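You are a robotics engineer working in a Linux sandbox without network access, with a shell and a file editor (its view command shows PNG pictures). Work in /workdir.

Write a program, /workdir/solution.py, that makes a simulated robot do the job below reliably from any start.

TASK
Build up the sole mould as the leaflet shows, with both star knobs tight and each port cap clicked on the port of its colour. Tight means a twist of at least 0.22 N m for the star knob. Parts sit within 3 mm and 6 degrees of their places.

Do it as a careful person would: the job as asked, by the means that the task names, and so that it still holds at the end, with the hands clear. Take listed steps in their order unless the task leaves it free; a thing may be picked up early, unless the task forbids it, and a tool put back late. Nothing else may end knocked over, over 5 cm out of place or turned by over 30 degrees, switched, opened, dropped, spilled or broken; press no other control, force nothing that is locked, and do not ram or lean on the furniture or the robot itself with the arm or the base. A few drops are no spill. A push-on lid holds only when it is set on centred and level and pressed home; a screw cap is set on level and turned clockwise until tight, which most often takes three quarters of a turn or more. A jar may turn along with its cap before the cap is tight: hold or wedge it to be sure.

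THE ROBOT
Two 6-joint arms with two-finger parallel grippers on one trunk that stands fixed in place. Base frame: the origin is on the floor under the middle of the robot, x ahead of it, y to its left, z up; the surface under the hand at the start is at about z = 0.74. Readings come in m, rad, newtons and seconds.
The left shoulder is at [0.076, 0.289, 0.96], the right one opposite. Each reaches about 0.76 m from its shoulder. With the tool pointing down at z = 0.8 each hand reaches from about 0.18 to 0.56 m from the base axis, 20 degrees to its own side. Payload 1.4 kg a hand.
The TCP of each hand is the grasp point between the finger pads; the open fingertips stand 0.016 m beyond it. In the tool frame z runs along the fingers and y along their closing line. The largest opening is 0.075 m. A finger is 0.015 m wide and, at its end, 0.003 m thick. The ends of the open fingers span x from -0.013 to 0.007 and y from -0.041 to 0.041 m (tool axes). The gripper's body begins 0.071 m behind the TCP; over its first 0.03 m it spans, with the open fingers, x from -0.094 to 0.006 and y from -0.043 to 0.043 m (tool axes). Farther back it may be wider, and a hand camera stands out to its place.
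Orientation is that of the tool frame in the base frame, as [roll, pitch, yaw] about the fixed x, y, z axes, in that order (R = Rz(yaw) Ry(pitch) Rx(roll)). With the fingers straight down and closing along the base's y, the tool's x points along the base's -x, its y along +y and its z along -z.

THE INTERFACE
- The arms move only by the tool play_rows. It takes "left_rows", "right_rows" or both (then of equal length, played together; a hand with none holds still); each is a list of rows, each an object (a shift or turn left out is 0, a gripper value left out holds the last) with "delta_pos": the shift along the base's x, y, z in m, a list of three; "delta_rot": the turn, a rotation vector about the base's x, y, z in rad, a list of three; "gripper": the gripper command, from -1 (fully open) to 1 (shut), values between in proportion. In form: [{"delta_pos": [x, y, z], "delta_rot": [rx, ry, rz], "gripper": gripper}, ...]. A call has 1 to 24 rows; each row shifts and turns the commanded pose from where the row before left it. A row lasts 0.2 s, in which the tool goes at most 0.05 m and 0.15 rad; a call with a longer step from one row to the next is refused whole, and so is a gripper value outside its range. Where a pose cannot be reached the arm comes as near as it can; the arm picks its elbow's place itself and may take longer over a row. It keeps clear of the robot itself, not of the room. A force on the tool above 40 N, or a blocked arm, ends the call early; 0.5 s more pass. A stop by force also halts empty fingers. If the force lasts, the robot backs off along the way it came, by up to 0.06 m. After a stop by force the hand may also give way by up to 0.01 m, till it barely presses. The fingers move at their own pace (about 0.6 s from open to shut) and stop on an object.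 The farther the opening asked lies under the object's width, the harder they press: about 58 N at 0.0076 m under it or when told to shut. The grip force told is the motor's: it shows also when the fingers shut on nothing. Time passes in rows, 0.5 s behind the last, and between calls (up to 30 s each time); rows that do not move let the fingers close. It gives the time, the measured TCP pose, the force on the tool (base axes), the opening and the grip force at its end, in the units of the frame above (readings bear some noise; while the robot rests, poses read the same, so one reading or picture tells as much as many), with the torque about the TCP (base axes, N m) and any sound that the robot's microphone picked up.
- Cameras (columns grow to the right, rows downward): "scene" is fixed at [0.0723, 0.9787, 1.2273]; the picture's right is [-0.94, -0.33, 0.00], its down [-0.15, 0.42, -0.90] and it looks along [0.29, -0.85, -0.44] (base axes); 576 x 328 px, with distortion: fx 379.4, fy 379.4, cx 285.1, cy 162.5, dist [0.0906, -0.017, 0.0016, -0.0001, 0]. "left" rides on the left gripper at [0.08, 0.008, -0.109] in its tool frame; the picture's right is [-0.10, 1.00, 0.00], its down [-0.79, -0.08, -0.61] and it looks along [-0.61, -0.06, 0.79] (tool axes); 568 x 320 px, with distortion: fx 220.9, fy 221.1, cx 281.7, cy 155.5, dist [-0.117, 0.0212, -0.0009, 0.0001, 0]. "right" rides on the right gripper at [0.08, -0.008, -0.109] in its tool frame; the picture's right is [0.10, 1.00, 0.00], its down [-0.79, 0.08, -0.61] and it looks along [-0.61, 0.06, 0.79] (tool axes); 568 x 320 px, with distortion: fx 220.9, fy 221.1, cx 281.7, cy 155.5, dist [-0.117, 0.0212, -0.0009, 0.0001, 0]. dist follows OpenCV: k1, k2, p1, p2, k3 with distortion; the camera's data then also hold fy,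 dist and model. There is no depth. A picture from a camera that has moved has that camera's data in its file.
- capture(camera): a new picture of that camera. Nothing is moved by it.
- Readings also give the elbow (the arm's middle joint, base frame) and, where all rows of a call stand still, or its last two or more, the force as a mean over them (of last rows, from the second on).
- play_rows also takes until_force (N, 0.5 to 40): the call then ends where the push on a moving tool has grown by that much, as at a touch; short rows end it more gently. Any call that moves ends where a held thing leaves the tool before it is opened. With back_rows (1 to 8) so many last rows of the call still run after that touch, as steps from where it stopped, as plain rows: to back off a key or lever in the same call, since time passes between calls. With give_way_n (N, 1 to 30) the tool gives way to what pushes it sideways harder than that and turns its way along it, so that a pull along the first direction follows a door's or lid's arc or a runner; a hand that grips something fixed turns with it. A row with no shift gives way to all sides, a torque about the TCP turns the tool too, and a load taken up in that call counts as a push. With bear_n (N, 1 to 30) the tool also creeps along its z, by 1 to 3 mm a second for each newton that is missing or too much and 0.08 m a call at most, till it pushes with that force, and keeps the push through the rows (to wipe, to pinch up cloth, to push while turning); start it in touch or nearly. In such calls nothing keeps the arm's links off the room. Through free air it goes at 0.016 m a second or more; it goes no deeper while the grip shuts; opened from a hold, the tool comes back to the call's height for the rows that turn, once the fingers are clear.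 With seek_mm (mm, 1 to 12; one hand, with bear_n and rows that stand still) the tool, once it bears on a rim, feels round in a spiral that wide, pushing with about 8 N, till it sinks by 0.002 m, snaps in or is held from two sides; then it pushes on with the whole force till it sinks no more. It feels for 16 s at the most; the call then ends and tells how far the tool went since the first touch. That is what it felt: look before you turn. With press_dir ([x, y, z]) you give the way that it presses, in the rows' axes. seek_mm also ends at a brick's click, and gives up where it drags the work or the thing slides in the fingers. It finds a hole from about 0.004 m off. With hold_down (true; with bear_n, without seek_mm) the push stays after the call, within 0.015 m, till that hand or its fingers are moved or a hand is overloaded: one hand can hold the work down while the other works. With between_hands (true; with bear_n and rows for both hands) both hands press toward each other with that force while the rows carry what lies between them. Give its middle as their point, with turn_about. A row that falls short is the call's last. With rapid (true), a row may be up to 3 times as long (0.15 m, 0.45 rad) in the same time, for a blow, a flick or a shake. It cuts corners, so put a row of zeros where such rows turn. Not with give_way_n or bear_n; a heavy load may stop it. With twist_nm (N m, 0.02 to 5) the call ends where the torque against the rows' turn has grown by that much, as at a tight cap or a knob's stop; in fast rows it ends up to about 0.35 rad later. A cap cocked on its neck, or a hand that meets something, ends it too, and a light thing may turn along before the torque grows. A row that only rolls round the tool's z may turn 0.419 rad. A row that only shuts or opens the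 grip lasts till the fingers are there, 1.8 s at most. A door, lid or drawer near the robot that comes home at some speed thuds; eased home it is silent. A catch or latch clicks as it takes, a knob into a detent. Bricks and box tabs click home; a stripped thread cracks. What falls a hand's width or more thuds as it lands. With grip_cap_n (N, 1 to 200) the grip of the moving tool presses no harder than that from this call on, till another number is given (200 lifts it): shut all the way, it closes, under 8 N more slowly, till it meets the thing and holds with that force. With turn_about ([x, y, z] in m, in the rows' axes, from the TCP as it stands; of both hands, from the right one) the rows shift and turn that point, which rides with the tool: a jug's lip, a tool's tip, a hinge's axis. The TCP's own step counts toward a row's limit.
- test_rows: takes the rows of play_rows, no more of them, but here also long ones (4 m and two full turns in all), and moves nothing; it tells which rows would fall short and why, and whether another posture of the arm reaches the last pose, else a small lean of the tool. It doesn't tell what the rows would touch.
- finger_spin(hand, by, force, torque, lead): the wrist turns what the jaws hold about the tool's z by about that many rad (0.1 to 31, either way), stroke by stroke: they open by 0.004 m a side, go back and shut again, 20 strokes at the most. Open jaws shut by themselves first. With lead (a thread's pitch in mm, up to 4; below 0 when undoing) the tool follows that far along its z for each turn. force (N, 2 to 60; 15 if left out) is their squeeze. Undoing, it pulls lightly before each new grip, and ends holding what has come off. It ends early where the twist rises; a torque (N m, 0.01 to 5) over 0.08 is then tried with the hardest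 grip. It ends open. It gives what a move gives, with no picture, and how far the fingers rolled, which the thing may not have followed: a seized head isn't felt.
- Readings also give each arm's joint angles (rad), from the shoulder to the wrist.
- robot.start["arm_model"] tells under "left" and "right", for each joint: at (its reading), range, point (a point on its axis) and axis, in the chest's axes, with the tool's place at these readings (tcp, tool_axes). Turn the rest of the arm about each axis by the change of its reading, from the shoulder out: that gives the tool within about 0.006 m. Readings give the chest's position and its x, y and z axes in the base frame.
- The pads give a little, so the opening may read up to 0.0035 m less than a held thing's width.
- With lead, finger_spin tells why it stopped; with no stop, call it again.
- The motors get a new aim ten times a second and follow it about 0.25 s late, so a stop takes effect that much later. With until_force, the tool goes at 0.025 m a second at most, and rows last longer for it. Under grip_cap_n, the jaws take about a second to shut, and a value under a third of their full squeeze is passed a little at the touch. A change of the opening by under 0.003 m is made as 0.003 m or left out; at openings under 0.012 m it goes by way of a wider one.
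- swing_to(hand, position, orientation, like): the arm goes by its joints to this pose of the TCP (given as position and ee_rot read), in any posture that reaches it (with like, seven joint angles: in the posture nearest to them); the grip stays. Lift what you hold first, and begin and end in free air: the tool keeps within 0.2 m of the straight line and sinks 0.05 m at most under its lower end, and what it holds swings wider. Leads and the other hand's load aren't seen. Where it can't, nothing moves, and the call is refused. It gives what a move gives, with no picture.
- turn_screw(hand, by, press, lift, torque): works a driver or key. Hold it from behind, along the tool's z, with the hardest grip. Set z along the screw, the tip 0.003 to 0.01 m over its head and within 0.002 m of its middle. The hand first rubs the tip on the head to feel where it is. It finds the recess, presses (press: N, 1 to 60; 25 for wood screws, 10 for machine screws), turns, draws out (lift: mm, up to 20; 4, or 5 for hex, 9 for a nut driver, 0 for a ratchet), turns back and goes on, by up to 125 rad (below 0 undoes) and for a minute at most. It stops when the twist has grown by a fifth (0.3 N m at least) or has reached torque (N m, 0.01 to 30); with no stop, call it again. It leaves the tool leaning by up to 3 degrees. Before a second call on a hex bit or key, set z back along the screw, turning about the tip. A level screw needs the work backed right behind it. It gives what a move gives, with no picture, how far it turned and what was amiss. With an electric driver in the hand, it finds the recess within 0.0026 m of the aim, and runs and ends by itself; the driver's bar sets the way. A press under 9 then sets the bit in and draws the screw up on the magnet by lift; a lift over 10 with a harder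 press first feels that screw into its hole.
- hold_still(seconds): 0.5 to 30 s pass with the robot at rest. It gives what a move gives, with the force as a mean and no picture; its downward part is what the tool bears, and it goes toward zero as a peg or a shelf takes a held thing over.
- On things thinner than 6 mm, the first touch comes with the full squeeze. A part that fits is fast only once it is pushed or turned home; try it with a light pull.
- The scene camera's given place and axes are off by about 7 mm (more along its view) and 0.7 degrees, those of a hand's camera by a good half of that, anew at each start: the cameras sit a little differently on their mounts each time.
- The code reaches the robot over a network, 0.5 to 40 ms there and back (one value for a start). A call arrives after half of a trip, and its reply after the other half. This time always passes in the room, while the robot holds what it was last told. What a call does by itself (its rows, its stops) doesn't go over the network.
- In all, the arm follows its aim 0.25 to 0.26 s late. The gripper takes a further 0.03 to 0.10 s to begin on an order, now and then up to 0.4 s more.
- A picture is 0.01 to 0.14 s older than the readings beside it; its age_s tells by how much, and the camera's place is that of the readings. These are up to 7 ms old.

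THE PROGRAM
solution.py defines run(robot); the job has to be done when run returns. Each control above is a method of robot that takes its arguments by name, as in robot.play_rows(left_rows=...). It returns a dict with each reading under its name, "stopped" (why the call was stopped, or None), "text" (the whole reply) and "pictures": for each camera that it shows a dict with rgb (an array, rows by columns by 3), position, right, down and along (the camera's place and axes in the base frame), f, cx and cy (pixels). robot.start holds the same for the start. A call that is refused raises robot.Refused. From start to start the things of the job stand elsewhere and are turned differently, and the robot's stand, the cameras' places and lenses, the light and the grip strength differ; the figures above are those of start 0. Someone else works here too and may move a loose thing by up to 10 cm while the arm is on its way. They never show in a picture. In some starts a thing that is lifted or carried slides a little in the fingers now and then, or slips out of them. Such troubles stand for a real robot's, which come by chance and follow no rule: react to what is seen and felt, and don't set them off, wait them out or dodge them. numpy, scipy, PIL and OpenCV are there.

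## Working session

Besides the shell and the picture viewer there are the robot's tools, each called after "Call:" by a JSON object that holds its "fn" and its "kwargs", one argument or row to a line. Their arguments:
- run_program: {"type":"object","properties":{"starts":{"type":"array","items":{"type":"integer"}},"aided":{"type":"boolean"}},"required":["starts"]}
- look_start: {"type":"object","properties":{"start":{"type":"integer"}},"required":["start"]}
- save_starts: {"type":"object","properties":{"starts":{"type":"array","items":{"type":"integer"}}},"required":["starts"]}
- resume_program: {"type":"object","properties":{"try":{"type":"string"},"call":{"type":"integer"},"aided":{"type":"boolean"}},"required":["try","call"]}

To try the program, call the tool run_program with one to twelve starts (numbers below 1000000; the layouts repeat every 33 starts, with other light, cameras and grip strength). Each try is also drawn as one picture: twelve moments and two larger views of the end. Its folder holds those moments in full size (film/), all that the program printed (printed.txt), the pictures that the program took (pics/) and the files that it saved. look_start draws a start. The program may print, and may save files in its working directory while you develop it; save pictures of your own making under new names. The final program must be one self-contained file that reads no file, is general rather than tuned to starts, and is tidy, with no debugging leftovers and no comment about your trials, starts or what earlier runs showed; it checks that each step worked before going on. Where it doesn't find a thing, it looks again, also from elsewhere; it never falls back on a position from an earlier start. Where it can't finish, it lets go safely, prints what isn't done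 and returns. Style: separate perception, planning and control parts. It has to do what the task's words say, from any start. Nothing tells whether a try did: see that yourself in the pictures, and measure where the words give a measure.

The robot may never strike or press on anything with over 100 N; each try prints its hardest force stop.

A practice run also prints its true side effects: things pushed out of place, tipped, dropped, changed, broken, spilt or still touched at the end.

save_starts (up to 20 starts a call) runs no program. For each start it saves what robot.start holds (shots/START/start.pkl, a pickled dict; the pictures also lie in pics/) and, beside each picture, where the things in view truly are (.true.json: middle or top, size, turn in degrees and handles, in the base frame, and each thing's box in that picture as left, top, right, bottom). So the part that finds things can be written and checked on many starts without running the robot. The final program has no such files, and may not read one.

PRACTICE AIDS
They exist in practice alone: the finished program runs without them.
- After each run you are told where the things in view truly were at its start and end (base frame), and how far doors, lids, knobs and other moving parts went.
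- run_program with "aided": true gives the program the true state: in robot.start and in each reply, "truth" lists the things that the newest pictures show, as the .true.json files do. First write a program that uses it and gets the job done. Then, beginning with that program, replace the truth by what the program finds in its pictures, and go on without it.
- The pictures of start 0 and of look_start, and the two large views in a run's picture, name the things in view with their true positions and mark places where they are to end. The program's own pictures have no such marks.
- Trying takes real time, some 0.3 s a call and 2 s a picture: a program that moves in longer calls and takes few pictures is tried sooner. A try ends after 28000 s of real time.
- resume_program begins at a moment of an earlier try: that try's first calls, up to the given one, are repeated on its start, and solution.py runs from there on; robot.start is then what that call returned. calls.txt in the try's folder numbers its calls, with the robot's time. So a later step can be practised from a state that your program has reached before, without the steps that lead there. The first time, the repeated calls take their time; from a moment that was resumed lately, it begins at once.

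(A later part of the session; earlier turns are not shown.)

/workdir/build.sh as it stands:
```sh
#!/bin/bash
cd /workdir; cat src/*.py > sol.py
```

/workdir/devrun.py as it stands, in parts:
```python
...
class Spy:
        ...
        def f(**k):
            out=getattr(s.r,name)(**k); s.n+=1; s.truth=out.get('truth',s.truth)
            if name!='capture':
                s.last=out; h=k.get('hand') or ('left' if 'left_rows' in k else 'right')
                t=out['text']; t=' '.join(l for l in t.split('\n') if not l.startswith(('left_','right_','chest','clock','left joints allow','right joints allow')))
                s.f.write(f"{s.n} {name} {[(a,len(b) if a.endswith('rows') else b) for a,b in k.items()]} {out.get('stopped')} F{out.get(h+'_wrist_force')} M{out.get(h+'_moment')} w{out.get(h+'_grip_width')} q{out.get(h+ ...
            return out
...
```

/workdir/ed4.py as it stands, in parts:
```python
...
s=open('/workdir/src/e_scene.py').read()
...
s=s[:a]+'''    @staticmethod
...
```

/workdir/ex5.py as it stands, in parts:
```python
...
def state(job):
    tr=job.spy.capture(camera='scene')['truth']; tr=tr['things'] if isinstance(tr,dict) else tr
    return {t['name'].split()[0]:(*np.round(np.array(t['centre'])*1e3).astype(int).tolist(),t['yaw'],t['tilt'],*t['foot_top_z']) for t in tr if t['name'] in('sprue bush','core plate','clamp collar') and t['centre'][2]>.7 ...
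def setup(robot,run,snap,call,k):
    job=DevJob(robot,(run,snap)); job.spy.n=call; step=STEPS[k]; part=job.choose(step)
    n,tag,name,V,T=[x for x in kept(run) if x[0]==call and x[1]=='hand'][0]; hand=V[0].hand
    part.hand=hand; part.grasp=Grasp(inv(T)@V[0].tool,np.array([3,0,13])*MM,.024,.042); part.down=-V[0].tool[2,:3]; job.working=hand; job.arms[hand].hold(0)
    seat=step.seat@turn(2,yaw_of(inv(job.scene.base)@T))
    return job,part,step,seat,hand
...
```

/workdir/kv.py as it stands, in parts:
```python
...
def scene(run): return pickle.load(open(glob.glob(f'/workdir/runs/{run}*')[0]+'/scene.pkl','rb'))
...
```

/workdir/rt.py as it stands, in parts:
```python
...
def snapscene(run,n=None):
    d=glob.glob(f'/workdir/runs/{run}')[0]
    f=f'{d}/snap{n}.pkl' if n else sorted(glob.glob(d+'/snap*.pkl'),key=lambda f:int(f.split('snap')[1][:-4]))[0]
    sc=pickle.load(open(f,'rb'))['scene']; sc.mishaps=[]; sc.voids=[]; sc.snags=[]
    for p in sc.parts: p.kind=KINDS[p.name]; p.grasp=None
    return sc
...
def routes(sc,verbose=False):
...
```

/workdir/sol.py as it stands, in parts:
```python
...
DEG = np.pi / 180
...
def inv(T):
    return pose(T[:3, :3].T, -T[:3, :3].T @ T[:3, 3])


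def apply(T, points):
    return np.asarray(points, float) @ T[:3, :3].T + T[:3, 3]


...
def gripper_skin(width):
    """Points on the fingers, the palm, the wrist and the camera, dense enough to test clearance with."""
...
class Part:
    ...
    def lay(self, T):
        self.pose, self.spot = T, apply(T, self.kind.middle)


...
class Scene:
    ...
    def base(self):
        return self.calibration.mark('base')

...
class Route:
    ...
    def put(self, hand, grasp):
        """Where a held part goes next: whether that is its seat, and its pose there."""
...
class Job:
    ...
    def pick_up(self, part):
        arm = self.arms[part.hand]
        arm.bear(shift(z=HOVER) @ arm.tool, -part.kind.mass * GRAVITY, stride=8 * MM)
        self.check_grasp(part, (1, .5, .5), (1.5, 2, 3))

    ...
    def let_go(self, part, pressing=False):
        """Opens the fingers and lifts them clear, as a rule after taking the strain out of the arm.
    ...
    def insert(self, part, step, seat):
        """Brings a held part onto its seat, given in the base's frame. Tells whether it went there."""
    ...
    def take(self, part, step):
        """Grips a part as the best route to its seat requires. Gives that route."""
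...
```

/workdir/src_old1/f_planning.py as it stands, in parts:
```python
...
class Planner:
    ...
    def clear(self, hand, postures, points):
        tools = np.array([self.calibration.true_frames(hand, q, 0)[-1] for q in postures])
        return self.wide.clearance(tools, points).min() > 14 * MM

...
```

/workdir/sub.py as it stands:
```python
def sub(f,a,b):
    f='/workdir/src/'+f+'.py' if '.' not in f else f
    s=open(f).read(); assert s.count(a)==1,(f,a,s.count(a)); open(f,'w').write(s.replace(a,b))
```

```bash
cd /workdir && cat src/f_planning.py
```

```text
# ======================================================================================
# Planning
# ======================================================================================

HOVER = 40 * MM
CLEARANCE = 14 * MM
GAP = 18 * MM                   # by so much the fingers open wider than a part
CLUTTER = TABLE + 38 * MM       # a part that has not been found may reach this high
STROKE_STEP = .135
STROKE_ROWS = 24
FIRST_TURN = 70 * DEG           # a knob is turned at least this far before it is first let go
SLACKS = np.array([0, 2, 4, 8]) * MM
MARGINS = ((0, np.inf), (2, 5), (5, .6))        # how near the gripper comes to other things (mm), and the price of that
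TIGHT_MARGINS = ((-2, np.inf), (0, 3), (2, 1))
TOUCHES = np.array([(0, 0, 3), (0, 0, 8), (0, 0, 11), (0, 0, 13), (3, 0, 13), (-2, 0, 13)]) * MM


class Grasp(namedtuple('Grasp', 'tool touch width opening')):
    """The tool's pose in a part's frame, where in the tool frame the fingers touch, and their gap on and off it."""

    @property
    def contact(self):
        return self.tool @ shift(*self.touch)

    @property
    def held(self):
        return inv(self.tool)

    @property
    def cost(self):
        return (self.touch[2] / (16 * MM)) ** 2 + abs(self.touch[0]) / (6 * MM)


def closing_skin(width, opening):
    """The opened gripper, and the room that its fingertips sweep as they close on a part of that width."""
    tips = [skin[skin[:, 2] > 0] for skin in (gripper_skin(width), gripper_skin((width + opening) / 2))]
    return np.vstack([gripper_skin(opening), *tips])


@functools.cache
def grasps_for(kind, gap):
    """The ways to hold a part: each grip, from each direction round the closing line, more or less deep."""
    tumbles, grasps = len(kind.rests) > 1, []
    for grip, width in kind.grips:
        endwise = abs(grip[2, 1]) > .5
        if endwise:
            angles = np.arange(-165, 181, 15) if kind.symmetry else (-90, -30, 0, 30, 90)
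        else:
            angles = np.arange(-172.5, 181, 7.5) if tumbles else np.arange(-45, 46, 7.5)
        opening = min(OPEN, width + gap)
        skins = np.vstack([gripper_skin(opening), gripper_skin(width + 8 * MM)])
        for side, angle, touch in itertools.product((0, np.pi) if kind.symmetry or endwise else (0,), angles, TOUCHES):
            tool = grip @ turn(2, side) @ tool_pose((0, 0, 0), 0, angle * DEG) @ shift(*-touch)
            if kind.shape.solids.distance(apply(tool, skins)).min() > 1.5 * MM:
                grasps.append(Grasp(tool, touch, width, opening))
    return grasps


def spins_of(kind):
    """Turns about its z axis that leave a part as it was."""
    count = kind.symmetry or 24
    return np.array([turn(2, 2 * np.pi * k / count) for k in range(count)])


def levelled(kind, T):
    """The same pose of a round part, with its y axis level."""
    return T if kind.symmetry or lean_of(T) < 3 * DEG else T @ turn(2, np.arctan2(T[2, 1], T[2, 0]))


class Planner:
    """Rates tool poses and finds ways for the arms in the scene as it stands. In a tight place it keeps closer."""

    def __init__(self, scene, but=None, tight=False):
        self.scene, self.calibration = scene, scene.calibration
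        self.relief, self.gap = scene.relief(but), 6 * MM if tight else GAP
        self.margins = [(self.relief.widened(margin * MM), price)
                        for margin, price in (TIGHT_MARGINS if tight else MARGINS)]
        self.wide, self.safe = self.relief.widened(12 * MM), self.relief.widened(12 * MM)
        self.safe.height = np.maximum(self.safe.height, CLUTTER)

    def costs(self, hand, tools, skin, hover):
        """What it costs to come down to each of a stack of tool poses; infinite where that cannot be."""
        linkage, flat_tools = self.calibration.linkages[hand], tools.reshape(-1, 4, 4)
        tilt = np.arccos(np.clip(-flat_tools[:, 2, 2], -1, 1))
        roll = abs(flat_tools[:, 2, 1])
        cost = np.where((tilt < 61 * DEG) & (roll < .4), (tilt / (35 * DEG)) ** 2 + 2 * roll, np.inf)
        ok = np.isfinite(cost)
        cost[ok] += np.maximum(*(linkage.strain(self.calibration.angles(hand, shift(z=lift) @ flat_tools[ok]))
                                 for lift in (0, hover)))
        tips = skin[:, 2] > -12 * MM
        for relief, price in self.margins:
            ok = np.isfinite(cost)
            room = np.minimum((relief.clearance(flat_tools[ok], skin[tips]) - 1.2 * MM) / (1.5 * MM),
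                              (relief.clearance(flat_tools[ok], skin[~tips]) - 3 * MM) / (5 * MM))
            cost[ok] += np.where(room > 0, np.maximum(1 - room, 0) ** 2 / len(self.margins), price)
        for T in self.scene.mishaps:
            near = norm((flat_tools[:, :3, 3] - T[:3, 3]) * (1, 1, .25)) < .02
            cost += 2.5 * near * (np.tensordot(flat_tools[:, :3, :3], T[:3, :3]) > 1 + 2 * np.cos(20 * DEG))
        return cost.reshape(tools.shape[:-2])

    def room(self, hand, postures, points):
        tools = np.array([self.calibration.true_frames(hand, q, 0)[-1] for q in postures])
        return self.safe.clearance(tools, points).min()

    def way(self, hand, start, goal, points, clearance):
        """Postures that lead up from one posture, then over everything to another; points ride on the tool."""
        raised = self.calibration.linkages[hand].raised
        lifts = [next((h for h in np.arange(0, .16, .01) if self.room(hand, [raised(q, h)], points) > clearance), .1)
                 for q in (start, goal)]
        most, best = 0, None
        options = itertools.product(np.arange(0, .15, .02), (False, True))    # a detour leads over the near edge
        for more, detour in sorted(options, key=lambda option: option[0] + .07 * option[1]):
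            up, down = ([raised(q, h) for h in np.linspace(0, lift + more, 1 + int(np.ceil((lift + more) / .03)))]
                        for q, lift in zip((start, goal), lifts))
            middle = [np.r_[q[0], .25, 1.5, 1.2, q[4:]] for q in (up[-1], down[-1])] * detour
            across = [up[-1], *middle, down[-1]]
            legs = [np.linspace(a, b, 3 + int(norm(b - a) / .06)) for a, b in zip(across, across[1:])]
            room = self.room(hand, np.vstack(legs), points)
            if room > most:
                most, best = room, (up[1:], middle + down[::-1])
            if room > clearance:
                break
        if best is None:
            self.scene.mishaps.append(self.calibration.true_frames(hand, goal, 0)[-1])
            raise Trouble(f'no clear way for the {hand} arm')
        return best

    def poke(self, point, opening):
        """The hand and the tool pose with which to set the fingertips on a point."""
        tips = [(tilt, (FINGER[0, 2 if tilt > 0 else 1] if tilt else FINGER[0, 1:3].mean(), 0, FINGER[0, 0]))
                for tilt in range(-10, 41, 10)]
        tools = np.array([tool_pose(point, yaw * DEG, tilt * DEG) @ shift(*-np.array(tip) * MM)
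                          for yaw in range(0, 360, 15) for tilt, tip in tips])
        costs = {hand: self.costs(hand, shift(z=6 * MM) @ tools, gripper_skin(opening), hover=25 * MM)
                 for hand in HANDS}
        hand = min(HANDS, key=lambda hand: costs[hand].min())
        if not np.isfinite(costs[hand].min()):
            raise Trouble('no room for the fingertips')
        return hand, tools[costs[hand].argmin()]

    def stroke(self, kind, seat):
        """The longest clockwise turn for a knob: the hand, its first pose in the seat's frame, and the angle."""
        (grip, width), best, most = kind.grips[0], None, -np.inf
        for hand, tilt in itertools.product(HANDS, np.arange(-10, 41, 10) * DEG):
            tools = np.array([tool_pose((0, 0, grip[2, 3]), yaw, tilt) @ shift(z=-5 * MM)
                              for yaw in np.arange(0, -4 * np.pi, -STROKE_STEP)])
            cost = self.costs(hand, seat @ tools, closing_skin(width, width + GAP), hover=15 * MM)
            easy = cost < .35 + (tilt / (35 * DEG)) ** 2
            for first, end in np.flatnonzero(np.diff(np.r_[0, easy, 0])).reshape(-1, 2):
                worth, rows = (end - first) * STROKE_STEP - 3 * abs(tilt), min(end - first - 1, STROKE_ROWS)
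                if worth > most and rows > 2:
                    best, most = (hand, tools[(first + end - 1 - rows) // 2], rows * STROKE_STEP), worth
        if best is None:
            raise Trouble('no room to turn the knob')
        return best

    def viewpoints(self, point, distance):
        """Tool poses from which a hand's camera sees a point at about that distance, with their costs."""
        found = []
        for hand, farther in itertools.product(HANDS, (0, .015, .03, .05)):
            camera = self.calibration.mount(hand)
            aims = [shift(*-apply(camera, unit(np.array([x, -.22, 1])) * (distance + farther))) for x in (-.4, 0, .4)]
            tools = np.array([tool_pose(point, yaw * DEG, tilt * DEG) @ aim for aim in aims
                              for yaw in range(0, 360, 15) for tilt in range(-30, 31, 10)])
            tools = tools[np.isfinite(self.calibration.linkages[hand].strain(self.calibration.angles(hand, tools)))]
            tools = tools[self.safe.clearance(tools, gripper_skin(OPEN)) > CLEARANCE + MM]
            cost = self.costs(hand, tools, gripper_skin(OPEN), hover=0) + farther / .025
            found += [(c, hand, T, unit((T @ camera)[:3, 3] - point)) for c, T in zip(cost, tools) if np.isfinite(c)]
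        return found


class Route:
    """How a part gets to its seat: at once, or by way of free spots where it is set down and taken anew."""

    def __init__(self, planner, part, step=None):
        self.planner, self.part, self.kind, self.step = planner, part, part.kind, step
        self.seat = step and planner.scene.base @ shift(z=step.release) @ step.seat
        self.regrasp = 6. if part.name == 'pin' else 3.
        self.grasps = grasps_for(self.kind, planner.gap)
        self.stations, self.onward = [], None

    def rate(self, hand, poses, grasps, slacks=(0,), hover=HOVER):
        """Costs by pose of the part and by grasp; poses is a stack for all grasps, or one for each.

        At a price, the tool may stay higher by one of the slacks.
        """
        tools = poses.reshape(len(poses), -1, 4, 4) @ np.array([g.tool for g in grasps])
        cost, widths = np.empty(tools.shape[:2]), np.array([g.width for g in grasps])
        for width, opening in {(g.width, g.opening) for g in grasps}:
            alike, skin = widths == width, closing_skin(width, opening)
            cost[:, alike] = np.min([self.planner.costs(hand, shift(z=slack) @ tools[:, alike], skin, hover)
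                                     + slack / (2 * MM) for slack in slacks], 0)
        return cost

    def free_spots(self, T):
        """Level places, not too close together, that have room for the part in the attitude of pose T."""
        planner, radius = self.planner, self.kind.radius
        outline = hull(apply(T, self.kind.corners)[:, :2])
        foot = grid_points(-radius, radius, -radius, radius, min(radius / 3, .012))
        foot = foot[(foot[:, :2] @ outline[:, :2].T + outline[:, 2]).max(1) < 4 * MM]
        points, under = self.places, self.places[:, None] + foot
        free = (planner.wide.at(under).max(1) < points[:, 2] + MM) & (self.sunk.at(under).min(1) > points[:, 2] - MM)
        points, spots = points[free], []
        points = points[planner.scene.on_table(points[:, None] + foot, .02).all(1)]
        while len(points) and len(spots) < 8:
            spots.append(points[0])
            points = points[norm(points - points[0]) > .06]
        return spots

    def list_places(self):
        """Points on the table and the boards; the uncrowded ones between the arms come first."""
        relief = self.planner.relief
        points = grid_points(.24, .56, -.3, .6, .01)
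        points[:, 2] = relief.at(points)
        points = points[points[:, 2] < TABLE + (BOARD_HEIGHT + 1) * MM]
        around = relief.at(points[:, None] + grid_points(-.05, .05, -.05, .05, .01))
        crowding = (around - points[:, 2:]).clip(0, .03).mean(1)
        self.places = points[np.argsort(norm(points[:, :2] - (.35, 0)) + 30 * crowding)]
        self.sunk = relief.widened(-6 * MM)

    def leaning(self, poses, grasps):
        """By pose and grasp, how a part is let go to come to rest in that pose; it may lean to spare the hand."""
        contacts = np.array([g.contact for g in grasps])
        placed = poses[:, None] @ contacts
        tilt = np.arctan2(-placed[..., 2, 0], -placed[..., 2, 2])
        lean = np.sign(tilt) * np.clip(abs(tilt) - 30 * DEG, 0, self.kind.leeway)
        turns = np.tile(np.eye(4), (*lean.shape, 1, 1))
        rotations = Rotation.from_rotvec(lean.reshape(-1, 1) * (0, 1, 0))
        turns[..., :3, :3] = rotations.as_matrix().reshape(*lean.shape, 3, 3)
        leant = placed @ turns @ np.linalg.inv(contacts)
        leant[..., 2, 3] = -(leant[..., 2, :3] @ self.kind.corners.T).min(-1)
        return leant

    def put_costs(self, hand, grasps, slacks=(0,)):
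        """For each station and grasp, the cost and the pose of setting the part down there."""
        costs, poses = [], []
        for variants, spots in self.stations:
            options = self.leaning(variants, grasps)
            askew = np.arccos(np.clip((options[..., 2, :3] * variants[:, None, 2, :3]).sum(-1), -1, 1))
            for spot in spots:
                exposed = not self.planner.scene.on_table(spot, .07)
                cost = self.rate(hand, shift(*spot) @ options, grasps, slacks) + 3 * askew + .8 * exposed
                costs.append(cost.min(0))
                poses.append(shift(*spot) @ options[cost.argmin(0), np.arange(len(grasps))])
        return np.array(costs), np.array(poses)

    def add_stations(self, pitch):
        """Adds free spots at which the part can rest at that pitch."""
        for yaw in self.kind.yaws(pitch, 30 * DEG if pitch or self.kind.symmetry == 1 else np.pi):
            T = self.kind.resting(0, 0, 0, yaw, pitch)
            self.stations.append((T @ spins_of(self.kind), self.free_spots(T)[:4 if pitch else 8]))

    def plan_stations(self, pitch):
        """Adds stations, and finds what it costs to go on from each."""
        self.list_places()
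        self.add_stations(pitch)
        poses = [shift(*spot) @ variants for variants, spots in self.stations for spot in spots]
        if not poses:
            raise Trouble('no free spot on the table')
        take = {h: np.array([self.rate(h, T, self.grasps).min(0) for T in poses]) + [g.cost for g in self.grasps]
                for h in HANDS}
        put = {h: self.put_costs(h, self.grasps)[0] for h in HANDS}
        for _ in range(3):
            self.onward = self.regrasp + np.min([(take[h] + self.holding[h]).min(1) for h in HANDS], 0)
            self.holding = {h: np.minimum(self.holding[h], (put[h] + self.onward[:, None]).min(0)) for h in HANDS}

    def seat_costs(self, hand, grasps, slacks=(0,)):
        """Costs by spin and grasp. A push along the fingers is the surest, and only that way can it be a hard one."""
        slant = np.array([np.arccos(np.clip(-g.tool[2, 2], -1, 1)) for g in grasps])
        turns = (0, -FIRST_TURN / 2, -FIRST_TURN) if self.part.name == 'knob' else (0,)
        hover = max(HOVER, self.step.hover - self.step.release)
        costs = [self.rate(hand, self.seat @ turn(2, angle) @ spins_of(self.kind), grasps, slacks, hover)
                 for angle in turns]
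        return np.max(costs, 0) + (slant / (18 * DEG if self.part.name.endswith('cap') else 30 * DEG)) ** 2

    def pick(self):
        """The cost of the best route, and the hand, the part's pose and the grasp that it begins with."""
        poses = levelled(self.kind, self.part.pose) @ spins_of(self.kind)
        first = {h: self.rate(h, poses, self.grasps) + [g.cost for g in self.grasps] for h in HANDS}
        self.holding = {h: self.seat_costs(h, self.grasps).min(0) for h in HANDS}
        for stops, pitch in enumerate((0, np.pi / 2) if lean_of(self.part.pose) > 45 * DEG else (0,), 1):
            if min((first[h] + self.holding[h]).min() for h in HANDS) > stops * (self.regrasp + 1.5):
                self.plan_stations(pitch)
        hand = min(HANDS, key=lambda h: (first[h] + self.holding[h]).min())
        total = first[hand] + self.holding[hand]
        spin, index = np.unravel_index(total.argmin(), total.shape)
        return total.min(), hand, poses[spin], self.grasps[index]

    def aside(self, hand, grasp):
        """The easiest pose in which to set a held part down on a free spot."""
        self.list_places()
        for pitch in self.kind.rests[::-1] if self.part.name == 'pin' else self.kind.rests:
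            self.add_stations(pitch)
            cost, poses = self.put_costs(hand, [grasp], SLACKS)
            if cost.min(initial=np.inf) < 6:
                break
        if not np.isfinite(cost.min(initial=np.inf)):
            raise Trouble(f'no place to put the {self.part.name}')
        return poses[cost.argmin(), 0]

    def put(self, hand, grasp):
        """Where a held part goes next: whether that is its seat, and its pose there."""
        seat = self.seat_costs(hand, [grasp], SLACKS[:2] if self.step.fastened else SLACKS)[:, 0]
        if not self.stations and not np.isfinite(seat.min()):
            self.plan_stations(0)
        if self.stations:
            cost, poses = self.put_costs(hand, [grasp], SLACKS)
            total = cost[:, 0] + np.minimum(self.onward, 50)
            if total.min() < seat.min():
                return False, poses[total.argmin(), 0]
        if not np.isfinite(seat.min()):
            raise Trouble(f'no place to put the {self.part.name}')
        return True, self.seat @ spins_of(self.kind)[seat.argmin()]
```

```bash
cd /workdir && cat src/c_mould.py
```

```text
BASE_HEIGHT, BOARD_HEIGHT = 22, 8
SOLE = np.array([(26.9, 28.8), (15.2, 27.4), (3.5, 25.7), (-8.2, 23.9), (-20, 22.9), (-31.8, 22.7), (-43.6, 22.3),
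                 (-55.4, 21.1), (-66.3, 16.8), (-73.6, 7.8), (-74.8, -3.9), (-69.5, -14.2), (-59.4, -20.2),
                 (-47.8, -22.2), (-36, -22.9), (-24.2, -23.7), (-12.4, -24.7), (-.7, -26), (11.1, -27.6),
                 (22.8, -28.6), (34.6, -28.2), (46.3, -26.1), (57.3, -21.8), (66.7, -14.8), (73.3, -5),
                 (75.5, 6.5), (71.3, 17.3), (61.8, 24.1), (50.5, 27.4), (38.7, 28.8)])
PIN_HOLES = [(x, y) for x in (-80, 80) for y in (-42, 42)]
STUDS = [(-113, 0), (113, 0)]
PORTS = {'red': (-118, -56), 'blue': (118, -56)}
DOWELS = [(-62, 0), (-40, 0), (-18, 0), (12, 0), (34, 3), (60, 3)]
RACK_PINS, RACK_SPRUE, RACK_HEIGHT = [(115, y) for y in (100, 58, 16, -26)], (115, -85), 14


def smooth(outline, n):
    spline = CubicSpline(np.arange(len(outline) + 1), np.vstack([outline, outline[:1]]), bc_type='periodic')
    return spline(np.arange(n) * len(outline) / n)


def base_shape():
    """The mould base; its origin is the middle of its top, x runs from heel to toe."""
    shape = Shape().prism(box(-135, 135, -75, 75), -20, 0, 6, crease=False).rim(smooth(SOLE, 90), .3, 99)
    for x, y in PIN_HOLES:
        shape.hole(x, y, 5.33, 0)
    for x, y in PORTS.values():
        shape.rim(circle(x, y, 13.72), .45, 99).block(circle(x, y, 4.8, 8), 0, 14)
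    for x, y in STUDS:
        shape.block(circle(x, y, 4.3, 8), 0, 48)
    for x, y in DOWELS:
        shape.block(circle(x, y, 3.3, 6), 0, 9)
    return shape


def board_shape(depth, width):
    return Shape().prism(box(-depth / 2, depth / 2, -width / 2, width / 2), -BOARD_HEIGHT, 0, 8, crease=False)


def sole_outline(grown):
    points = smooth(SOLE, 400)
    return points + grown * unit(np.roll(points, -1, 0) - np.roll(points, 1, 0))[:, ::-1] * (1, -1)


def sole_side(side):
    """One long side of the inserts' outline, from heel to toe."""
    points = sole_outline(-.2)
    points = np.roll(points, -points[:, 0].argmin(), 0)
    tip = points[:, 0].argmax()
    return points[:tip + 1] if side < 0 else np.vstack([points[tip:], points[:1]])[::-1]


def resampled(line, step):
    lengths = np.r_[0, np.cumsum(norm(np.diff(line, axis=0)))]
    at = np.linspace(0, lengths[-1], max(2, round(lengths[-1] / step) + 1))
    return np.c_[np.interp(at, lengths, line[:, 0]), np.interp(at, lengths, line[:, 1])]


def insert_shape(x0, x1, holes):
    """The piece of the sole between two cuts, centred between them."""
    sides = [sole_side(side) for side in (-1, 1)]
    sides = [np.c_[x, np.interp(x, *s.T)] for s in sides
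             for x in [np.linspace(max(x0, s[0, 0]), min(x1, s[-1, 0]), 300)]]
    middle = np.array([(x0 + x1) / 2, 0])
    fine, coarse = (np.vstack([resampled(sides[0], step), resampled(sides[1], step)[::-1]]) - middle
                    for step in (3, 14))
    fine = fine[norm(fine - np.roll(fine, 1, 0)) > .1]
    shape = Shape().rim(fine, 12, 3).rim(fine, 0, 3, -1).block(coarse, 0, 12)
    for x, y, radius in holes:
        shape.hole(x - middle[0], y, radius, 12).hole(x - middle[0], y, radius, 0, -1)
    return shape


def ring_shape(side):
    """The side ring on the base's -y or +y side; its origin lies midway between its holes."""
    points = sole_outline(1.1)
    points = np.roll(points, -np.argmax(points[:, 1] * side < 0), 0)
    curve = resampled(points[points[:, 1] * side > .25], 4)[::-1]
    back = np.array([(94.9, .25), (94.9, 54.87), (-94.9, 54.87), (-94.9, .25)]) * side
    outline = np.vstack([curve, back]) - (0, 42 * side)
    shape = Shape().rim(outline, 24, 4).rim(outline, 0, 8, -1)
    steps = np.vstack([(-95 * side, .25 * side), resampled(curve, 16), (95 * side, .25 * side)]) - (0, 42 * side)
    for a, b in zip(steps, steps[1:]):
        shape.block([a, b, (b[0], 13 * side), (a[0], 13 * side)], 0, 24)
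    for x in (-80, 80):
        shape.hole(x, 0, 5.5, 24)
    return shape


def plate_shape():
    """The core plate; its origin is the middle of the face that rests on the rings."""
    half = np.array([(95, -55), (95, -15), (127, -15), (127, 15), (95, 15), (95, 55)])
    shape = Shape().rim(np.vstack([half, -half]), 8, 6).rim(np.vstack([half, -half]), 0, 12, -1)
    shape.block(box(-95, 95, -55, 55), 0, 8).block(box(-127, 127, -15, 15), 0, 8).block(SOLE[::3] * .9, -8, 0)
    for x, y, radius in [(*p, 5.5) for p in PIN_HOLES] + [(*p, 4.6) for p in STUDS] + [(50, 0, 6.3)]:
        shape.hole(x, y, radius, 8)
    shape.prism(box(-39.5, 21, -7.7, 7.7), 21.2, 35, 3, crease=False)
    return shape.block(box(-39, -29, -5, 5), 8, 21).block(box(9, 19, -5, 5), 8, 21)


def knob_shape():
    shape, arc = Shape(1.5).cylinder(9, 0, 11, (.5, .5)), np.linspace(-75, 75, 6) * DEG
    centres = circle(0, 0, 10, 5)
    outline = np.array([c + 8.15 * np.array([np.cos(k * 72 * DEG + a), np.sin(k * 72 * DEG + a)])
                        for k, c in enumerate(centres) for a in arc])
    shape.rim(outline, 24.4, 99, 1, False).rim(outline, 11.6, 99, -1, False)
    for centre in centres:
        shape.barrels.append(np.r_[centre, 8, 11.6, 24.4] * MM)
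        shape.block(circle(*centre, 8, 8), 11, 25)
    return shape.block(centres, 11, 25).hole(0, 0, 4, 0, -1)


def leaflet_shape():
    """The leaflet on its stand, as steps; its origin is the middle of its lower edge."""
    shape = Shape()
    for k in range(15):
        shape.block(box(10 * k - 4, 170, -216, 216), 0, 20 * k + 22)
    return shape


class Kind:
    """What the parts of one kind have in common.

    symmetry: how many turns about its z axis look alike (0: round). rests: the pitches, in degrees,
    at which it can lie on a level surface. grips: across which faces it is held, as middle, axis of the
    closing line, and width. leeway: how far it may lean when it is let go and still right itself.
    props: how high above the surface it may lie. ends: the heights of the end with a spot in its middle and of
    the plain end, and a radius outside that spot. painted: which of its solids have the paint.
    """

    def __init__(self, shape, paint, symmetry, rests, grips, mass=0., leeway=0, props=(0,), ends=None, slotted=False,
                 painted=slice(None), bore=0):
        self.shape, self.paint, self.symmetry, self.mass = shape, paint, symmetry, mass
        self.leeway, self.props, self.ends, self.slotted = leeway * DEG, np.array(props) * MM, ends, slotted
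        self.rests, self.bore = np.array(rests) * DEG, bore * MM
        lines = {'x': turn(2, np.pi / 2), 'y': np.eye(4), 'z': turn(0, np.pi / 2)}
        self.grips = [(shift(*np.array(middle) * MM) @ lines[axis], width * MM) for middle, axis, width in grips]
        self.corners = np.vstack(shape.corners)
        self.middle = (self.corners.min(0) + self.corners.max(0)) / 2
        self.radius = norm(self.corners - self.middle).max()
        self.body = np.vstack([.7 * corners + .3 * corners.mean(0) for corners in shape.corners[painted]])

    def accepts(self, find, margin=0.):
        """Whether a find is good enough. Few edges show within a black part, so its silhouette counts for more."""
        silhouette = self.paint == 'black' and find.paint > .65 and find.contrast > .3
        return find.paint > .4 and find.share > (.78 if self.paint == 'metal' else .34 if silhouette else .48) + margin

    def resting(self, x, y, level, yaw, pitch):
        """Its pose when it lies with its middle over a point."""
        R = turn(2, yaw) @ turn(1, -pitch)
        middle = apply(R, self.middle)
        return shift(x - middle[0], y - middle[1], level - apply(R, self.corners)[:, 2].min()) @ R

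    def yaws(self, pitch, step):
        """The turns about the vertical that look different at that pitch."""
        repeats = self.symmetry if abs(np.sin(pitch)) < .1 else 1
        return np.arange(0, 2 * np.pi / repeats - 1e-6, step) if repeats else [0.]


def round_grips(width, heights, length=None):
    """Grips across a round part at some heights, and from end to end."""
    return [((0, 0, z), 'y', width) for z in heights] + ([((0, 0, length / 2), 'z', length)] if length else [])


def cap_kind(colour):
    shape = Shape().cylinder(8.85, 0, 23.2, upper=(.6, .6)).hole(0, 0, 4.85, 0, -1)
    return Kind(shape, colour, 0, (0, 90, 180), round_grips(17.7, (13, 17), 23.2), leeway=18, ends=(0, 23.2, 6.8))


KINDS = {
    'heel': Kind(insert_shape(-76.5, -28.5, [(-62, 0, 3.4), (-40, 0, 3.4)]), 'metal', 1, (0,),
                 [((9, 0, 7), 'y', 44.5), ((.7, -1, 7), 'x', 46.5)], slotted=True),
    'waist': Kind(insert_shape(-27.5, 21.5, [(-18, 0, 3.4), (-3, 0, 7.35), (12, 0, 3.4)]), 'metal', 1, (0,),
                  [((0, -.3, 7), 'y', 52), ((0, 0, 7), 'x', 49)], slotted=True, bore=24),
    'toe': Kind(insert_shape(22.5, 76.5, [(34, 3, 3.4), (60, 3, 3.4)]), 'metal', 1, (0,),
                [((-13, .4, 7), 'y', 57), ((-.6, 4, 7), 'x', 52.8)], slotted=True),
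    'vent': Kind(Shape().cylinder(6.95, 0, 13.2, (1, 1), (.5, .5)).rim(circle(0, 0, 3.6, 10), 13.2, 99), 'brass', 0,
                 (0, 90, 180), round_grips(13.8, (4, 7, 10), 13.2), leeway=22, ends=(13.2, 0, 5.2)),
    'pin': Kind(Shape().cylinder(5, 0, 58, (1.3, 2), (1.5, 3)), 'steel', 0, (0, 90), round_grips(10, (34, 44), 58)),
    'outer ring': Kind(ring_shape(-1), 'metal', 1, (0,), [((0, 1.7, 19), 'y', 29.5)], mass=.45),
    'inner ring': Kind(ring_shape(1), 'metal', 1, (0,), [((0, -2, 19), 'y', 30)], mass=.45),
    'plate': Kind(plate_shape(), 'metal', 1, (0,), [((0, 0, 28), 'y', 15.6), ((-9.2, 0, 28), 'x', 60.5)],
                  mass=.6, painted=slice(2), props=(5, 0)),
    'sprue': Kind(Shape().cylinder(5.9, 0, 8, (1.8, 1.8)).cylinder(12, 8, 22).hole(0, 0, 7, 22), 'brass', 0,
                  (0, 50, 90, 180), round_grips(24, (12, 15)) + [((4, 0, 11), 'z', 22)], leeway=8, bore=16),
    'collar': Kind(Shape().cylinder(11.9, 0, 8).hole(0, 0, 4.65, 8).hole(0, 0, 4.65, 0, -1), 'slate', 0, (0, 90),
                   round_grips(24, (5, 6)) + [((8, 0, 4), 'z', 8)], leeway=30, bore=14),
    'knob': Kind(knob_shape(), 'black', 5, (0, 58, 90, 180),
                 [((.95, 0, 18), 'x', 34.1), ((2, 0, 18), 'y', 35), ((3, 0, 12.5), 'z', 25)],
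                 leeway=12, painted=slice(1, None)),
    'red cap': cap_kind('red'),
    'blue cap': cap_kind('blue'),
}
LEAFLET = leaflet_shape()
UNKNOWN = Shape().block(circle(0, 0, 35, 10), 0, 33)
LANDMARKS = {
    'base': base_shape(),
    'parts board': board_shape(300, 260).block(box(99.5, 131.5, -120, 120), 0, RACK_HEIGHT),
    'plates board': board_shape(310, 270),
}

# The leaflet's steps: the kind of part and its seat on the base, then heights above that seat: where the part
# first touches, below which it is past all rims, and where it is let go.
class Step(namedtuple('Step', 'kind seat entry engaged release')):
    @property
    def fastened(self):
        return self.kind == 'knob' or self.kind.endswith('cap')

    @property
    def hover(self):
        return self.entry + 22 * MM

    @property
    def play(self):
        return 3.5 * MM if self.kind.endswith('cap') else 2.5 * MM if self.fastened else 2.2 * MM


STEPS = [Step(kind, shift(*np.array(seat) * MM), *np.array(heights) * MM) for kind, seat, heights in [
    ('heel', (-52.5, 0, 0), (9, 4, 0)),
    ('waist', (-3, 0, 0), (12, 4.5, 0)),
    ('toe', (49.5, 0, 0), (12, 4.5, 0)),
    ('vent', (-3, 0, 0), (12, 8.3, 6.5)),
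    *[('pin', (*hole, -16), (16, 9, 0)) for hole in PIN_HOLES],
    ('outer ring', (0, -42, 0), (42, 33, 0)),
    ('inner ring', (0, 42, 0), (42, 33, 0)),
    ('plate', (0, 0, 24), (24, 20, 0)),
    ('sprue', (50, 0, 24), (8, 4, 0)),
    *[('collar', (*stud, 32), (16, 10, 0)) for stud in STUDS],
    *[('knob', (*stud, 40), (8, 5, 0)) for stud in STUDS],
    *[(colour + ' cap', (*port, 0), (14, 10, 0)) for colour, port in PORTS.items()]]]
```

```bash
cd /workdir && for d in runs/05[0-7]_*; do if [ -f $d/log.txt ]; then echo $d $(grep -h "collar \(left\|right\) tight" $d/log.txt | sed -e 's/.*cost//' -e 's/touch//' | tr '\n' '|'); fi; done | tail -50; cat rt.py; sed -n 1,200p src/b_robot.py | grep -n "FINGER" ; ls runs | tail -5
```

```text
runs/050_start84
runs/051_start87
runs/052_start84
runs/053_start86
runs/054_start100 4.4 tilt 0 [ 0. 0. 13.]| 0.7 tilt 0 [ 0. 0. 13.]| 0.7 tilt 0 [ 0. 0. 13.]|
runs/054_start117 0.7 tilt 0 [ 0. 0. 13.]| 3.6 tilt 22 [ 3. 0. 13.]|
runs/054_start123 4.1 tilt 30 [ 3. 0. 13.]| 3.9 tilt 30 [ 3. 0. 13.]| 0.7 tilt 0 [ 0. 0. 13.]|
runs/054_start124 4.3 tilt 0 [ 0. 0. 13.]| 0.7 tilt 0 [ 0. 0. 13.]| 2.7 tilt 15 [ 0. 0. 13.]|
runs/054_start125 2.2 tilt 15 [ 0. 0. 13.]| 4.1 tilt 30 [-2. 0. 13.]|
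runs/054_start126 4.1 tilt 30 [ 3. 0. 13.]| 1.0 tilt 7 [ 0. 0. 13.]|
runs/054_start127 1.4 tilt 8 [ 0. 0. 13.]| 4.3 tilt 0 [ 0. 0. 13.]| 0.7 tilt 0 [ 0. 0. 13.]| 0.7 tilt 0 [ 0. 0. 13.]|
runs/054_start128 0.7 tilt 0 [ 0. 0. 13.]| 2.0 tilt 24 [-2. 0. 13.]|
runs/054_start129 4.5 tilt 30 [ 3. 0. 13.]| 2.0 tilt 15 [ 0. 0. 13.]|
runs/054_start130 14.0 tilt 45 [ 3. 0. 13.]| 3.6 tilt 22 [-2. 0. 13.]| 0.7 tilt 0 [ 0. 0. 13.]|
runs/054_start131 0.7 tilt 0 [ 0. 0. 13.]| 0.8 tilt 0 [ 0. 0. 13.]| 0.8 tilt 0 [ 0. 0. 13.]|
runs/054_start99 2.8 tilt 15 [ 3. 0. 13.]| 0.9 tilt 7 [ 0. 0. 13.]|
runs/055_start125
runs/056_start125
runs/057_start101 0.8 tilt 7 [ 0. 0. 13.]| 4.3 tilt 0 [ 0. 0. 13.]| 0.7 tilt 0 [ 0. 0. 13.]|
runs/057_start102 0.7 tilt 0 [ 0. 0. 13.]| 1.1 tilt 8 [ 0. 0. 13.]|
runs/057_start103 0.7 tilt 0 [ 0. 0. 13.]| 0.7 tilt 0 [ 0. 0. 13.]|
runs/057_start104 1.2 tilt 17 [ 0. 0. 13.]| 4.1 tilt 30 [ 3. 0. 13.]|
runs/057_start105 4.2 tilt 30 [ 3. 0. 13.]| 4.3 tilt 0 [ 0. 0. 13.]| 0.7 tilt 0 [ 0. 0. 13.]|
runs/057_start106 0.7 tilt 0 [ 0. 0. 13.]| 0.8 tilt 8 [ 0. 0. 13.]|
runs/057_start107 1.0 tilt 7 [ 0. 0. 13.]| 2.2 tilt 15 [ 0. 0. 13.]|
runs/057_start108 0.7 tilt 0 [ 0. 0. 13.]| 0.7 tilt 0 [ 0. 0. 13.]|
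runs/057_start109 1.5 tilt 0 [ 3. 0. 13.]| 1.0 tilt 7 [ 0. 0. 13.]|
runs/057_start110 0.7 tilt 0 [ 0. 0. 13.]| 1.0 tilt 7 [ 0. 0. 13.]|
runs/057_start111 1.0 tilt 7 [ 0. 0. 13.]| 4.3 tilt 0 [ 0. 0. 13.]| 0.7 tilt 0 [ 0. 0. 13.]|
runs/057_start112 4.3 tilt 0 [ 0. 0. 13.]| 0.7 tilt 0 [ 0. 0. 13.]| 0.7 tilt 0 [ 0. 0. 13.]|
"""offline routes: rt.py LAYOUT… (from the true places) """
from kv import *
from u2 import TN
def az(T): return f"t{np.arctan2(-T[2,0],-T[2,2])/DEG:.0f}"
def snapscene(run,n=None):
    d=glob.glob(f'/workdir/runs/{run}')[0]
    f=f'{d}/snap{n}.pkl' if n else sorted(glob.glob(d+'/snap*.pkl'),key=lambda f:int(f.split('snap')[1][:-4]))[0]
    sc=pickle.load(open(f,'rb'))['scene']; sc.mishaps=[]; sc.voids=[]; sc.snags=[]
    for p in sc.parts: p.kind=KINDS[p.name]; p.grasp=None
    return sc
def truescene(s):
    sc=snapscene('029_start7'); cal=sc.calibration; cal.values=cal.values*0; tr=[]
    for t in truth(s):
        if not any(u['name']==t['name'] and norm(np.subtract(u['centre'],t['centre']))<.008 for u in tr): tr.append(t)
    b=[t for t in tr if t['name']=='mould base'][0]; cal.marks['base']=flat(*b['centre'][:2],.762,b['yaw']*DEG)
    pins=sorted([t['centre'] for t in tr if t['name']=='guide pin'],key=lambda c:c[1]); d=np.subtract(pins[-1],pins[0]); yaw=np.arctan2(d[1],d[0])-np.pi/2
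    cal.marks['parts board']=flat(*np.mean(pins,0)[:2],.748,yaw)@shift(-.115,-.037)
    pl=[t for t in tr if t['name']=='core plate'][0]; cal.marks['plates board']=flat(*pl['centre'][:2],.748,(pl['yaw']+90)*DEG)@shift(-.085,0)
    sc.parts=[Part(st.kind) for st in STEPS]; sc.leaflet=None
    for t in tr:
        if t['name'] in TN:
            p=[p for p in sc.parts if p.name==TN[t['name']] and p.pose is None][0]; k=p.kind
            pitch=min(k.rests,key=lambda a:abs(a-t['tilt']*DEG))
            p.lay(k.resting(*t['centre'][:2],max(t["foot_top_z"][0],.748*(pitch==0 and t["tilt"]>4)),t['yaw']*DEG,pitch))
    return sc
def choose(sc,step):
    parts=[p for p in sc.parts if p.name==step.kind and p.seat is None]
    seats=sorted([s for s in STEPS if s.kind==step.kind][-len(parts):],key=lambda s:(sc.base@s.seat)[1,3])
    parts.sort(key=lambda p:0 if p.spot is None else p.spot[1])
    return next(p for p,o in zip(parts,seats) if o is step)
def routes(sc,verbose=False):
    out=[]; legs=0; miss=[]
    for st in STEPS:
        p=choose(sc,st); line=''; t=time.time(); first=None; sp=p.spot; ln=None if p.pose is None else round(lean_of(p.pose)/DEG)
        if p.pose is None: miss.append(st.kind); p.seat=st.seat; continue
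        try:
            for leg in range(4):
                for tight in (False,True):
                    r=Route(Planner(sc,p,tight),p,st); r.total,h,T,g=r.pick()
                    if np.isfinite(r.total): break
                seat,P=r.put(h,g); first=first or r.total; legs+=not seat
                line+=f" | {'T'*tight}{h[0]} {r.total:.1f} d{g.touch[2]*1e3:.0f} {az(T@g.tool)} -> {'SEAT' if seat else (P[:2,3]*1e3).round()} {az(P@g.tool)}"
                if seat: break
                pit=min((0,90,180),key=lambda a:abs(a*DEG-lean_of(P))); m=apply(P,p.kind.middle)
                p.lay(p.kind.resting(m[0],m[1],apply(P,p.kind.corners)[:,2].min(),np.arctan2(-P[1,2],-P[0,2]) if pit==90 else yaw_of(P),pit*DEG))
        except Trouble as e: line+=' TROUBLE '+str(e); first=99
        p.seat=shift(z=st.entry*(st.kind=='knob'))@st.seat
        if st.kind=='knob':
            try:
                h,_,span=Planner(sc,p).stroke(p.kind,sc.base@p.seat); tools=range(int(span/.135))
                if len(tools)<18: out.append(f'stroke {len(tools)}')
            except Trouble as e: out.append(str(e))
        if verbose or first>8: out.append(f'{st.kind} {(sp*1e3).round()} lean {ln} {time.time()-t:.0f}s'+line)
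    return [f'regrasps {legs} unseen {miss}']+out
if __name__=='__main__':
    for a in sys.argv[1:]:
        if a=='v': continue
        sc=truescene(int(a)) if a.isdigit() else snapscene(a)
        print(a,(sc.base[:2,3]*1e3).round(),round(yaw_of(sc.base)/DEG),'\n   '.join(routes(sc,'v' in sys.argv)),flush=True)
73:FINGER = np.array([(15.7, -4.4, 6.5, 2.8), (8.2, -11.4, 6.9, 4.2), (0, -18.4, 7, 5.5), (-10, -27, 7, 7.6),
85:            shape.solid([(x, side * (half + t), z) for z, back, front, thick in FINGER[[a, b]]
101:        back, front, thick = (np.interp(-z, -FINGER[:, 0], FINGER[:, k]) for k in (1, 2, 3))
057_start110
057_start111
057_start112
058_start105
059_start105
```

```bash
cd /workdir && grep -n -A32 "^FINGER" src/b_robot.py | head -70; cat devrun.py
```

```text
73:FINGER = np.array([(15.7, -4.4, 6.5, 2.8), (8.2, -11.4, 6.9, 4.2), (0, -18.4, 7, 5.5), (-10, -27, 7, 7.6),
74-                   (-20, -37, 7.3, 10.7), (-32, -49, 7.3, 15.9), (-45, -63, 7, 21.7), (-57, -97, 7, 24.4),
75-                   (-71, -97, 7, 24.4)])
76-PALM = box(-94, 8, -50, 50), -105, -66
77-OPEN = 75 * MM
78-
79-
80-def gripper_shape(width):
81-    """Fingers and palm at an opening, with the finger edges that the hand's camera sees."""
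82-    shape, half = Shape(), width / MM / 2
83-    for side in (-1, 1):
84-        for a, b in ((0, 3), (3, 6), (6, 7), (7, 8)):
85-            shape.solid([(x, side * (half + t), z) for z, back, front, thick in FINGER[[a, b]]
86-                         for x in (back, front) for t in (0, thick)])
87-        outer = [(6.9, 3.1, 14), (6.8, 4.6, 6), (7.2, 5.8, -2), (6.5, 7.6, -10), (7.4, 10.7, -20),
88-                 (7.3, 15.9, -32), (7, 21.7, -45)]
89-        inner = [(2.7, 0, 15.8), (-4.4, 0, 15.7), (-11.4, 0, 8.2), (-18.4, 0, -.1), (-24.1, 0, -11.4)]
90-        for line in (outer, inner, [(6.8, .6, 15.4), (6.9, 2.5, 15.4)]):
91-            points = (np.array(line) + (0, half, 0)) * (1, side, 1)
92-            shape.edge(*along(points, 3, False), (1, 0, 0), (1, 0, 0), True)
93-    return shape.block(*PALM)
94-
95-
96-@functools.lru_cache(32)
97-def gripper_skin(width):
98-    """Points on the fingers, the palm, the wrist and the camera, dense enough to test clearance with."""
99-    points, body = [], box(-97, 10, -46, 46)
100-    for z in (15.7, 12, 8, 4, 0, -5, -10, -16, -23, -30, -37, -45, -51, -57, -68):
101-        back, front, thick = (np.interp(-z, -FINGER[:, 0], FINGER[:, k]) for k in (1, 2, 3))
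102-        corners = [(back, 0), (front, 0), (front, thick), (back, thick * (1 if z < -50 else .6))]
103-        section = np.vstack([corners, along(corners, 14)[0]]) + (0, width / MM / 2)
104-        points += [(x, side * y, z) for x, y in section for side in (-1, 1)]
105-    points += [(x, y, -66) for x in np.linspace(-98, 10, 10) for y in np.linspace(-45, 45, 9)]
"""Dev harness: logs calls and kept views."""
import sys,pickle,time,traceback,os,glob,re
os.environ['OMP_NUM_THREADS']=os.environ['OPENBLAS_NUM_THREADS']='1'
from sol import *
cv2.setNumThreads(1); Find.__new__.__defaults__=(0,); Grasp.__new__.__defaults__=(.075,)
np.set_printoptions(precision=1,suppress=True,linewidth=200)
TN={'heel':'heel insert','waist':'waist insert','toe':'toe insert','vent':'vent plug','pin':'guide pin','outer ring':'outer side ring','inner ring':'inner side ring','plate':'core plate','sprue':'sprue bush','collar':'clamp collar','knob':'star knob','red cap':'red port cap','blue cap':'blue port cap'}
class Spy:
    def __init__(s,r): s.r=r; s.start=r.start; s.Refused=r.Refused; s.f=open('texts.txt','w'); s.n=0; s.truth=None; s.last=None
    def __getattr__(s,name):
        def f(**k):
            out=getattr(s.r,name)(**k); s.n+=1; s.truth=out.get('truth',s.truth)
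            if name!='capture':
                s.last=out; h=k.get('hand') or ('left' if 'left_rows' in k else 'right')
                t=out['text']; t=' '.join(l for l in t.split('\n') if not l.startswith(('left_','right_','chest','clock','left joints allow','right joints allow')))
                s.f.write(f"{s.n} {name} {[(a,len(b) if a.endswith('rows') else b) for a,b in k.items()]} {out.get('stopped')} F{out.get(h+'_wrist_force')} M{out.get(h+'_moment')} w{out.get(h+'_grip_width')} q{out.get(h+'_joint angles')} | {t[:400]}\n"); s.f.flush()
            return out
        return f
class DevJob(Job):
    def __init__(s,robot,resume=None):
        s.spy=Spy(robot); s.spy.note=s.note; sys.modules['sol'].print=lambda t: s.note(t.replace('Trying anew: ',''),*([] if isinstance(sys.exc_info()[1],Trouble) else ['FAULT',traceback.format_exc()[-500:]])); s.out=open('log.txt','w'); s.k=open('kept.pkl','wb')
        if resume is None: Job.__init__(s,s.spy); return
        run,n=resume; d=pickle.load(open(glob.glob(f'/workdir/runs/{run}*')[0]+f'/snap{n}.pkl','rb'))
        s.__dict__.update(d); s.spy.n=n; s.arms={h:Arm(s.spy,h,s.scene.calibration) for h in HANDS}
        for p in s.scene.parts: p.kind=KINDS[p.name]; p.grasp=None
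        s.scene.mishaps=[]; s.scene.voids=[]; s.scene.snags=[]; s.disturbed=False
        s.to_do=STEPS[sum(p.seat is not None for p in s.scene.parts):]; s.survey=lambda:None
        s.done=defaultdict(list)
        for p in s.scene.parts:
            if p.seat is not None and p.name!=s.to_do[0].kind: s.done[p.name].append((p,min((x for x in STEPS if x.kind==p.name),key=lambda x:norm(x.seat[:2,3]-p.seat[:2,3]))))
    def note(s,*w): print(f'[{s.spy.n}]',*w,file=s.out,flush=True)
    def keep(s,*t): pickle.dump((s.spy.n,*t),s.k); s.k.flush()
    def snap(s,name=None):
        if name: pickle.dump(s.scene,open(name+'.pkl','wb'))
        else: pickle.dump({k:v for k,v in s.__dict__.items() if k not in('spy','out','k','arms','survey','done','to_do')},open(f'snap{s.spy.n}.pkl','wb')); s.note('snap')
    def check_grasp(s,part,*a):
        g0=part.grasp; r=Job.check_grasp(s,part,*a); tr=s.spy.truth
        if tr:
            tr=tr['things'] if isinstance(tr,dict) else tr; T=s.held_pose(part); m=apply(T,part.kind.middle)
            c=[t for t in tr if t['name']==TN[part.name] and norm(t['centre']-m)<.04]; b=[t for t in tr if t['name']=='mould base']
            if b: s.spy.true_base=flat(*b[0]['centre'][:2],.762,b[0]['yaw']*DEG)
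            B=s.spy.__dict__.get('true_base')
            if c and B is not None:
                t=min(c,key=lambda t:norm(t['centre']-m)); x=apply(s.scene.base@inv(B),t['centre'])
                s.note('      true-est (tool axes)',s.arms[part.hand].tool[:3,:3].T@(x-m)*1e3,'tilt',t['tilt'],'est',round(lean_of(T)/DEG,1))
                s.keep('truth',part.name,[],dict(g0=tuple(g0),doubt=a,centre=x,t=t,dyaw=yaw_of(s.scene.base@inv(B))))
        return r
    def install(s,part,step):
        s.snap(); s.note('STEP',[k for k,x in enumerate(STEPS) if x is step][0],step.kind,'t',s.spy.last and s.spy.last['clock'])
        Job.install(s,part,step); s.truly(step.kind)
    def truly(s,name):
        if not s.spy.truth: return
        s.spy.capture(camera='scene'); tr=s.spy.truth
        tr=tr['things'] if isinstance(tr,dict) else tr
        b=[t for t in tr if t['name']=='mould base']
        if not b: return
        B=flat(*b[0]['centre'][:2],.762,b[0]['yaw']*DEG)
        for t in tr:
            x=apply(inv(B),t['centre'])*1e3
            if t['name']==TN[name] and abs(x[0])<140 and abs(x[1])<80: s.note('  TRUE',name,x,'z',(np.array(t['foot_top_z'])-.762)*1e3,'tilt',t['tilt'],'yaw',t['yaw']-b[0]['yaw'])
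def guarded(job,f):
    try: f()
    except Exception: job.note(traceback.format_exc()[-700:]); print('EXC')
    job.snap('scene')
def full(robot,resume=None,steps=None):
    job=DevJob(robot,resume); t=time.time()
    if steps: job.to_do=job.to_do[:steps]
    for stage in (job.build,job.stand_clear):
        try: stage()
        except Exception as e: job.note(traceback.format_exc()[-900:]); print('STOP',repr(e)[:100])
    job.note('END',[s.kind for s in job.to_do],'real',round(time.time()-t),'cpu',round(time.process_time()),'MB',__import__('resource').getrusage(0).ru_maxrss//1024); print('left',len(job.to_do)); job.snap('scene')
```

```bash
cd /workdir && python - <<'E'
from sub import sub
sub('f_planning',"""        return np.max(costs, 0) + (slant / (18 * DEG if self.part.name.endswith('cap') else 30 * DEG)) ** 2""",
"""        return np.max(costs, 0) + (slant / (SLANTS.get(self.part.name, 30) * DEG)) ** 2""")
sub('f_planning',"""TOUCHES = np.array""","""# How far, in degrees, the fingers may well slant at a seat; a cap takes a hard push, a collar has the plate close below.
SLANTS = {'red cap': 18, 'blue cap': 18, 'collar': 12}
TOUCHES = np.array""")
E
./build.sh
cat > ex6.py <<'E'
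from ex5 import *
def main(robot,trials=24):
    job,part,step,seat,hand=setup(robot,'057_start105',855,883,12); arm=job.arms[hand]; tips=[]
    def tip(): return round((apply(inv(job.scene.base)@arm.tool,gripper_skin(arm.width))[:,2].min()-.032)*1e3,1)
    def wrap(f):
        def g(*a,**k):
            tips.append(tip()); r=f(*a,**k); tips.append(tip()); return r
        return g
    arm.open=wrap(arm.open)
    for k in range(trials):
        ok=job.insert(part,step,seat); tips.clear()
        job.let_go(part,True); s=state(job); print(k,ok,*tips,s.get('clamp',[0]*3)[2:],s.get('sprue',[0]*3)[2:5],s['core'][:2])
        if s.get('sprue',(0,0,0))[2]>798.5 or 'sprue' not in s: print('POP'); return
        part.lay(job.scene.base@step.seat); route=job.take(part,step); job.pick_up(part)
        at,T=route.put(part.hand,part.grasp); seat=step.seat@inv(route.seat)@T; assert at and part.hand==hand
E
cat > solution.py <<'E'
import sys
sys.path.insert(0,'/workdir')
import ex6
def run(robot):
    ex6.main(robot)
E
cat stub.py; cat > t6.py <<'E'
from rt import *
for a in ['057_start%d'%k for k in range(101,113)]+['054_start%d'%k for k in (99,100,117,*range(123,132))]:
    sc=snapscene(a)
    print(a,[l[l.index('|'):] for l in routes(sc,True) if l.startswith('collar')],flush=True)
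E
(timeout 1500 python t6.py > t6.txt 2>&1 &)
```

```text
import sys; sys.path.insert(0,'/workdir')
from devrun import *
def run(robot): full(robot)
```

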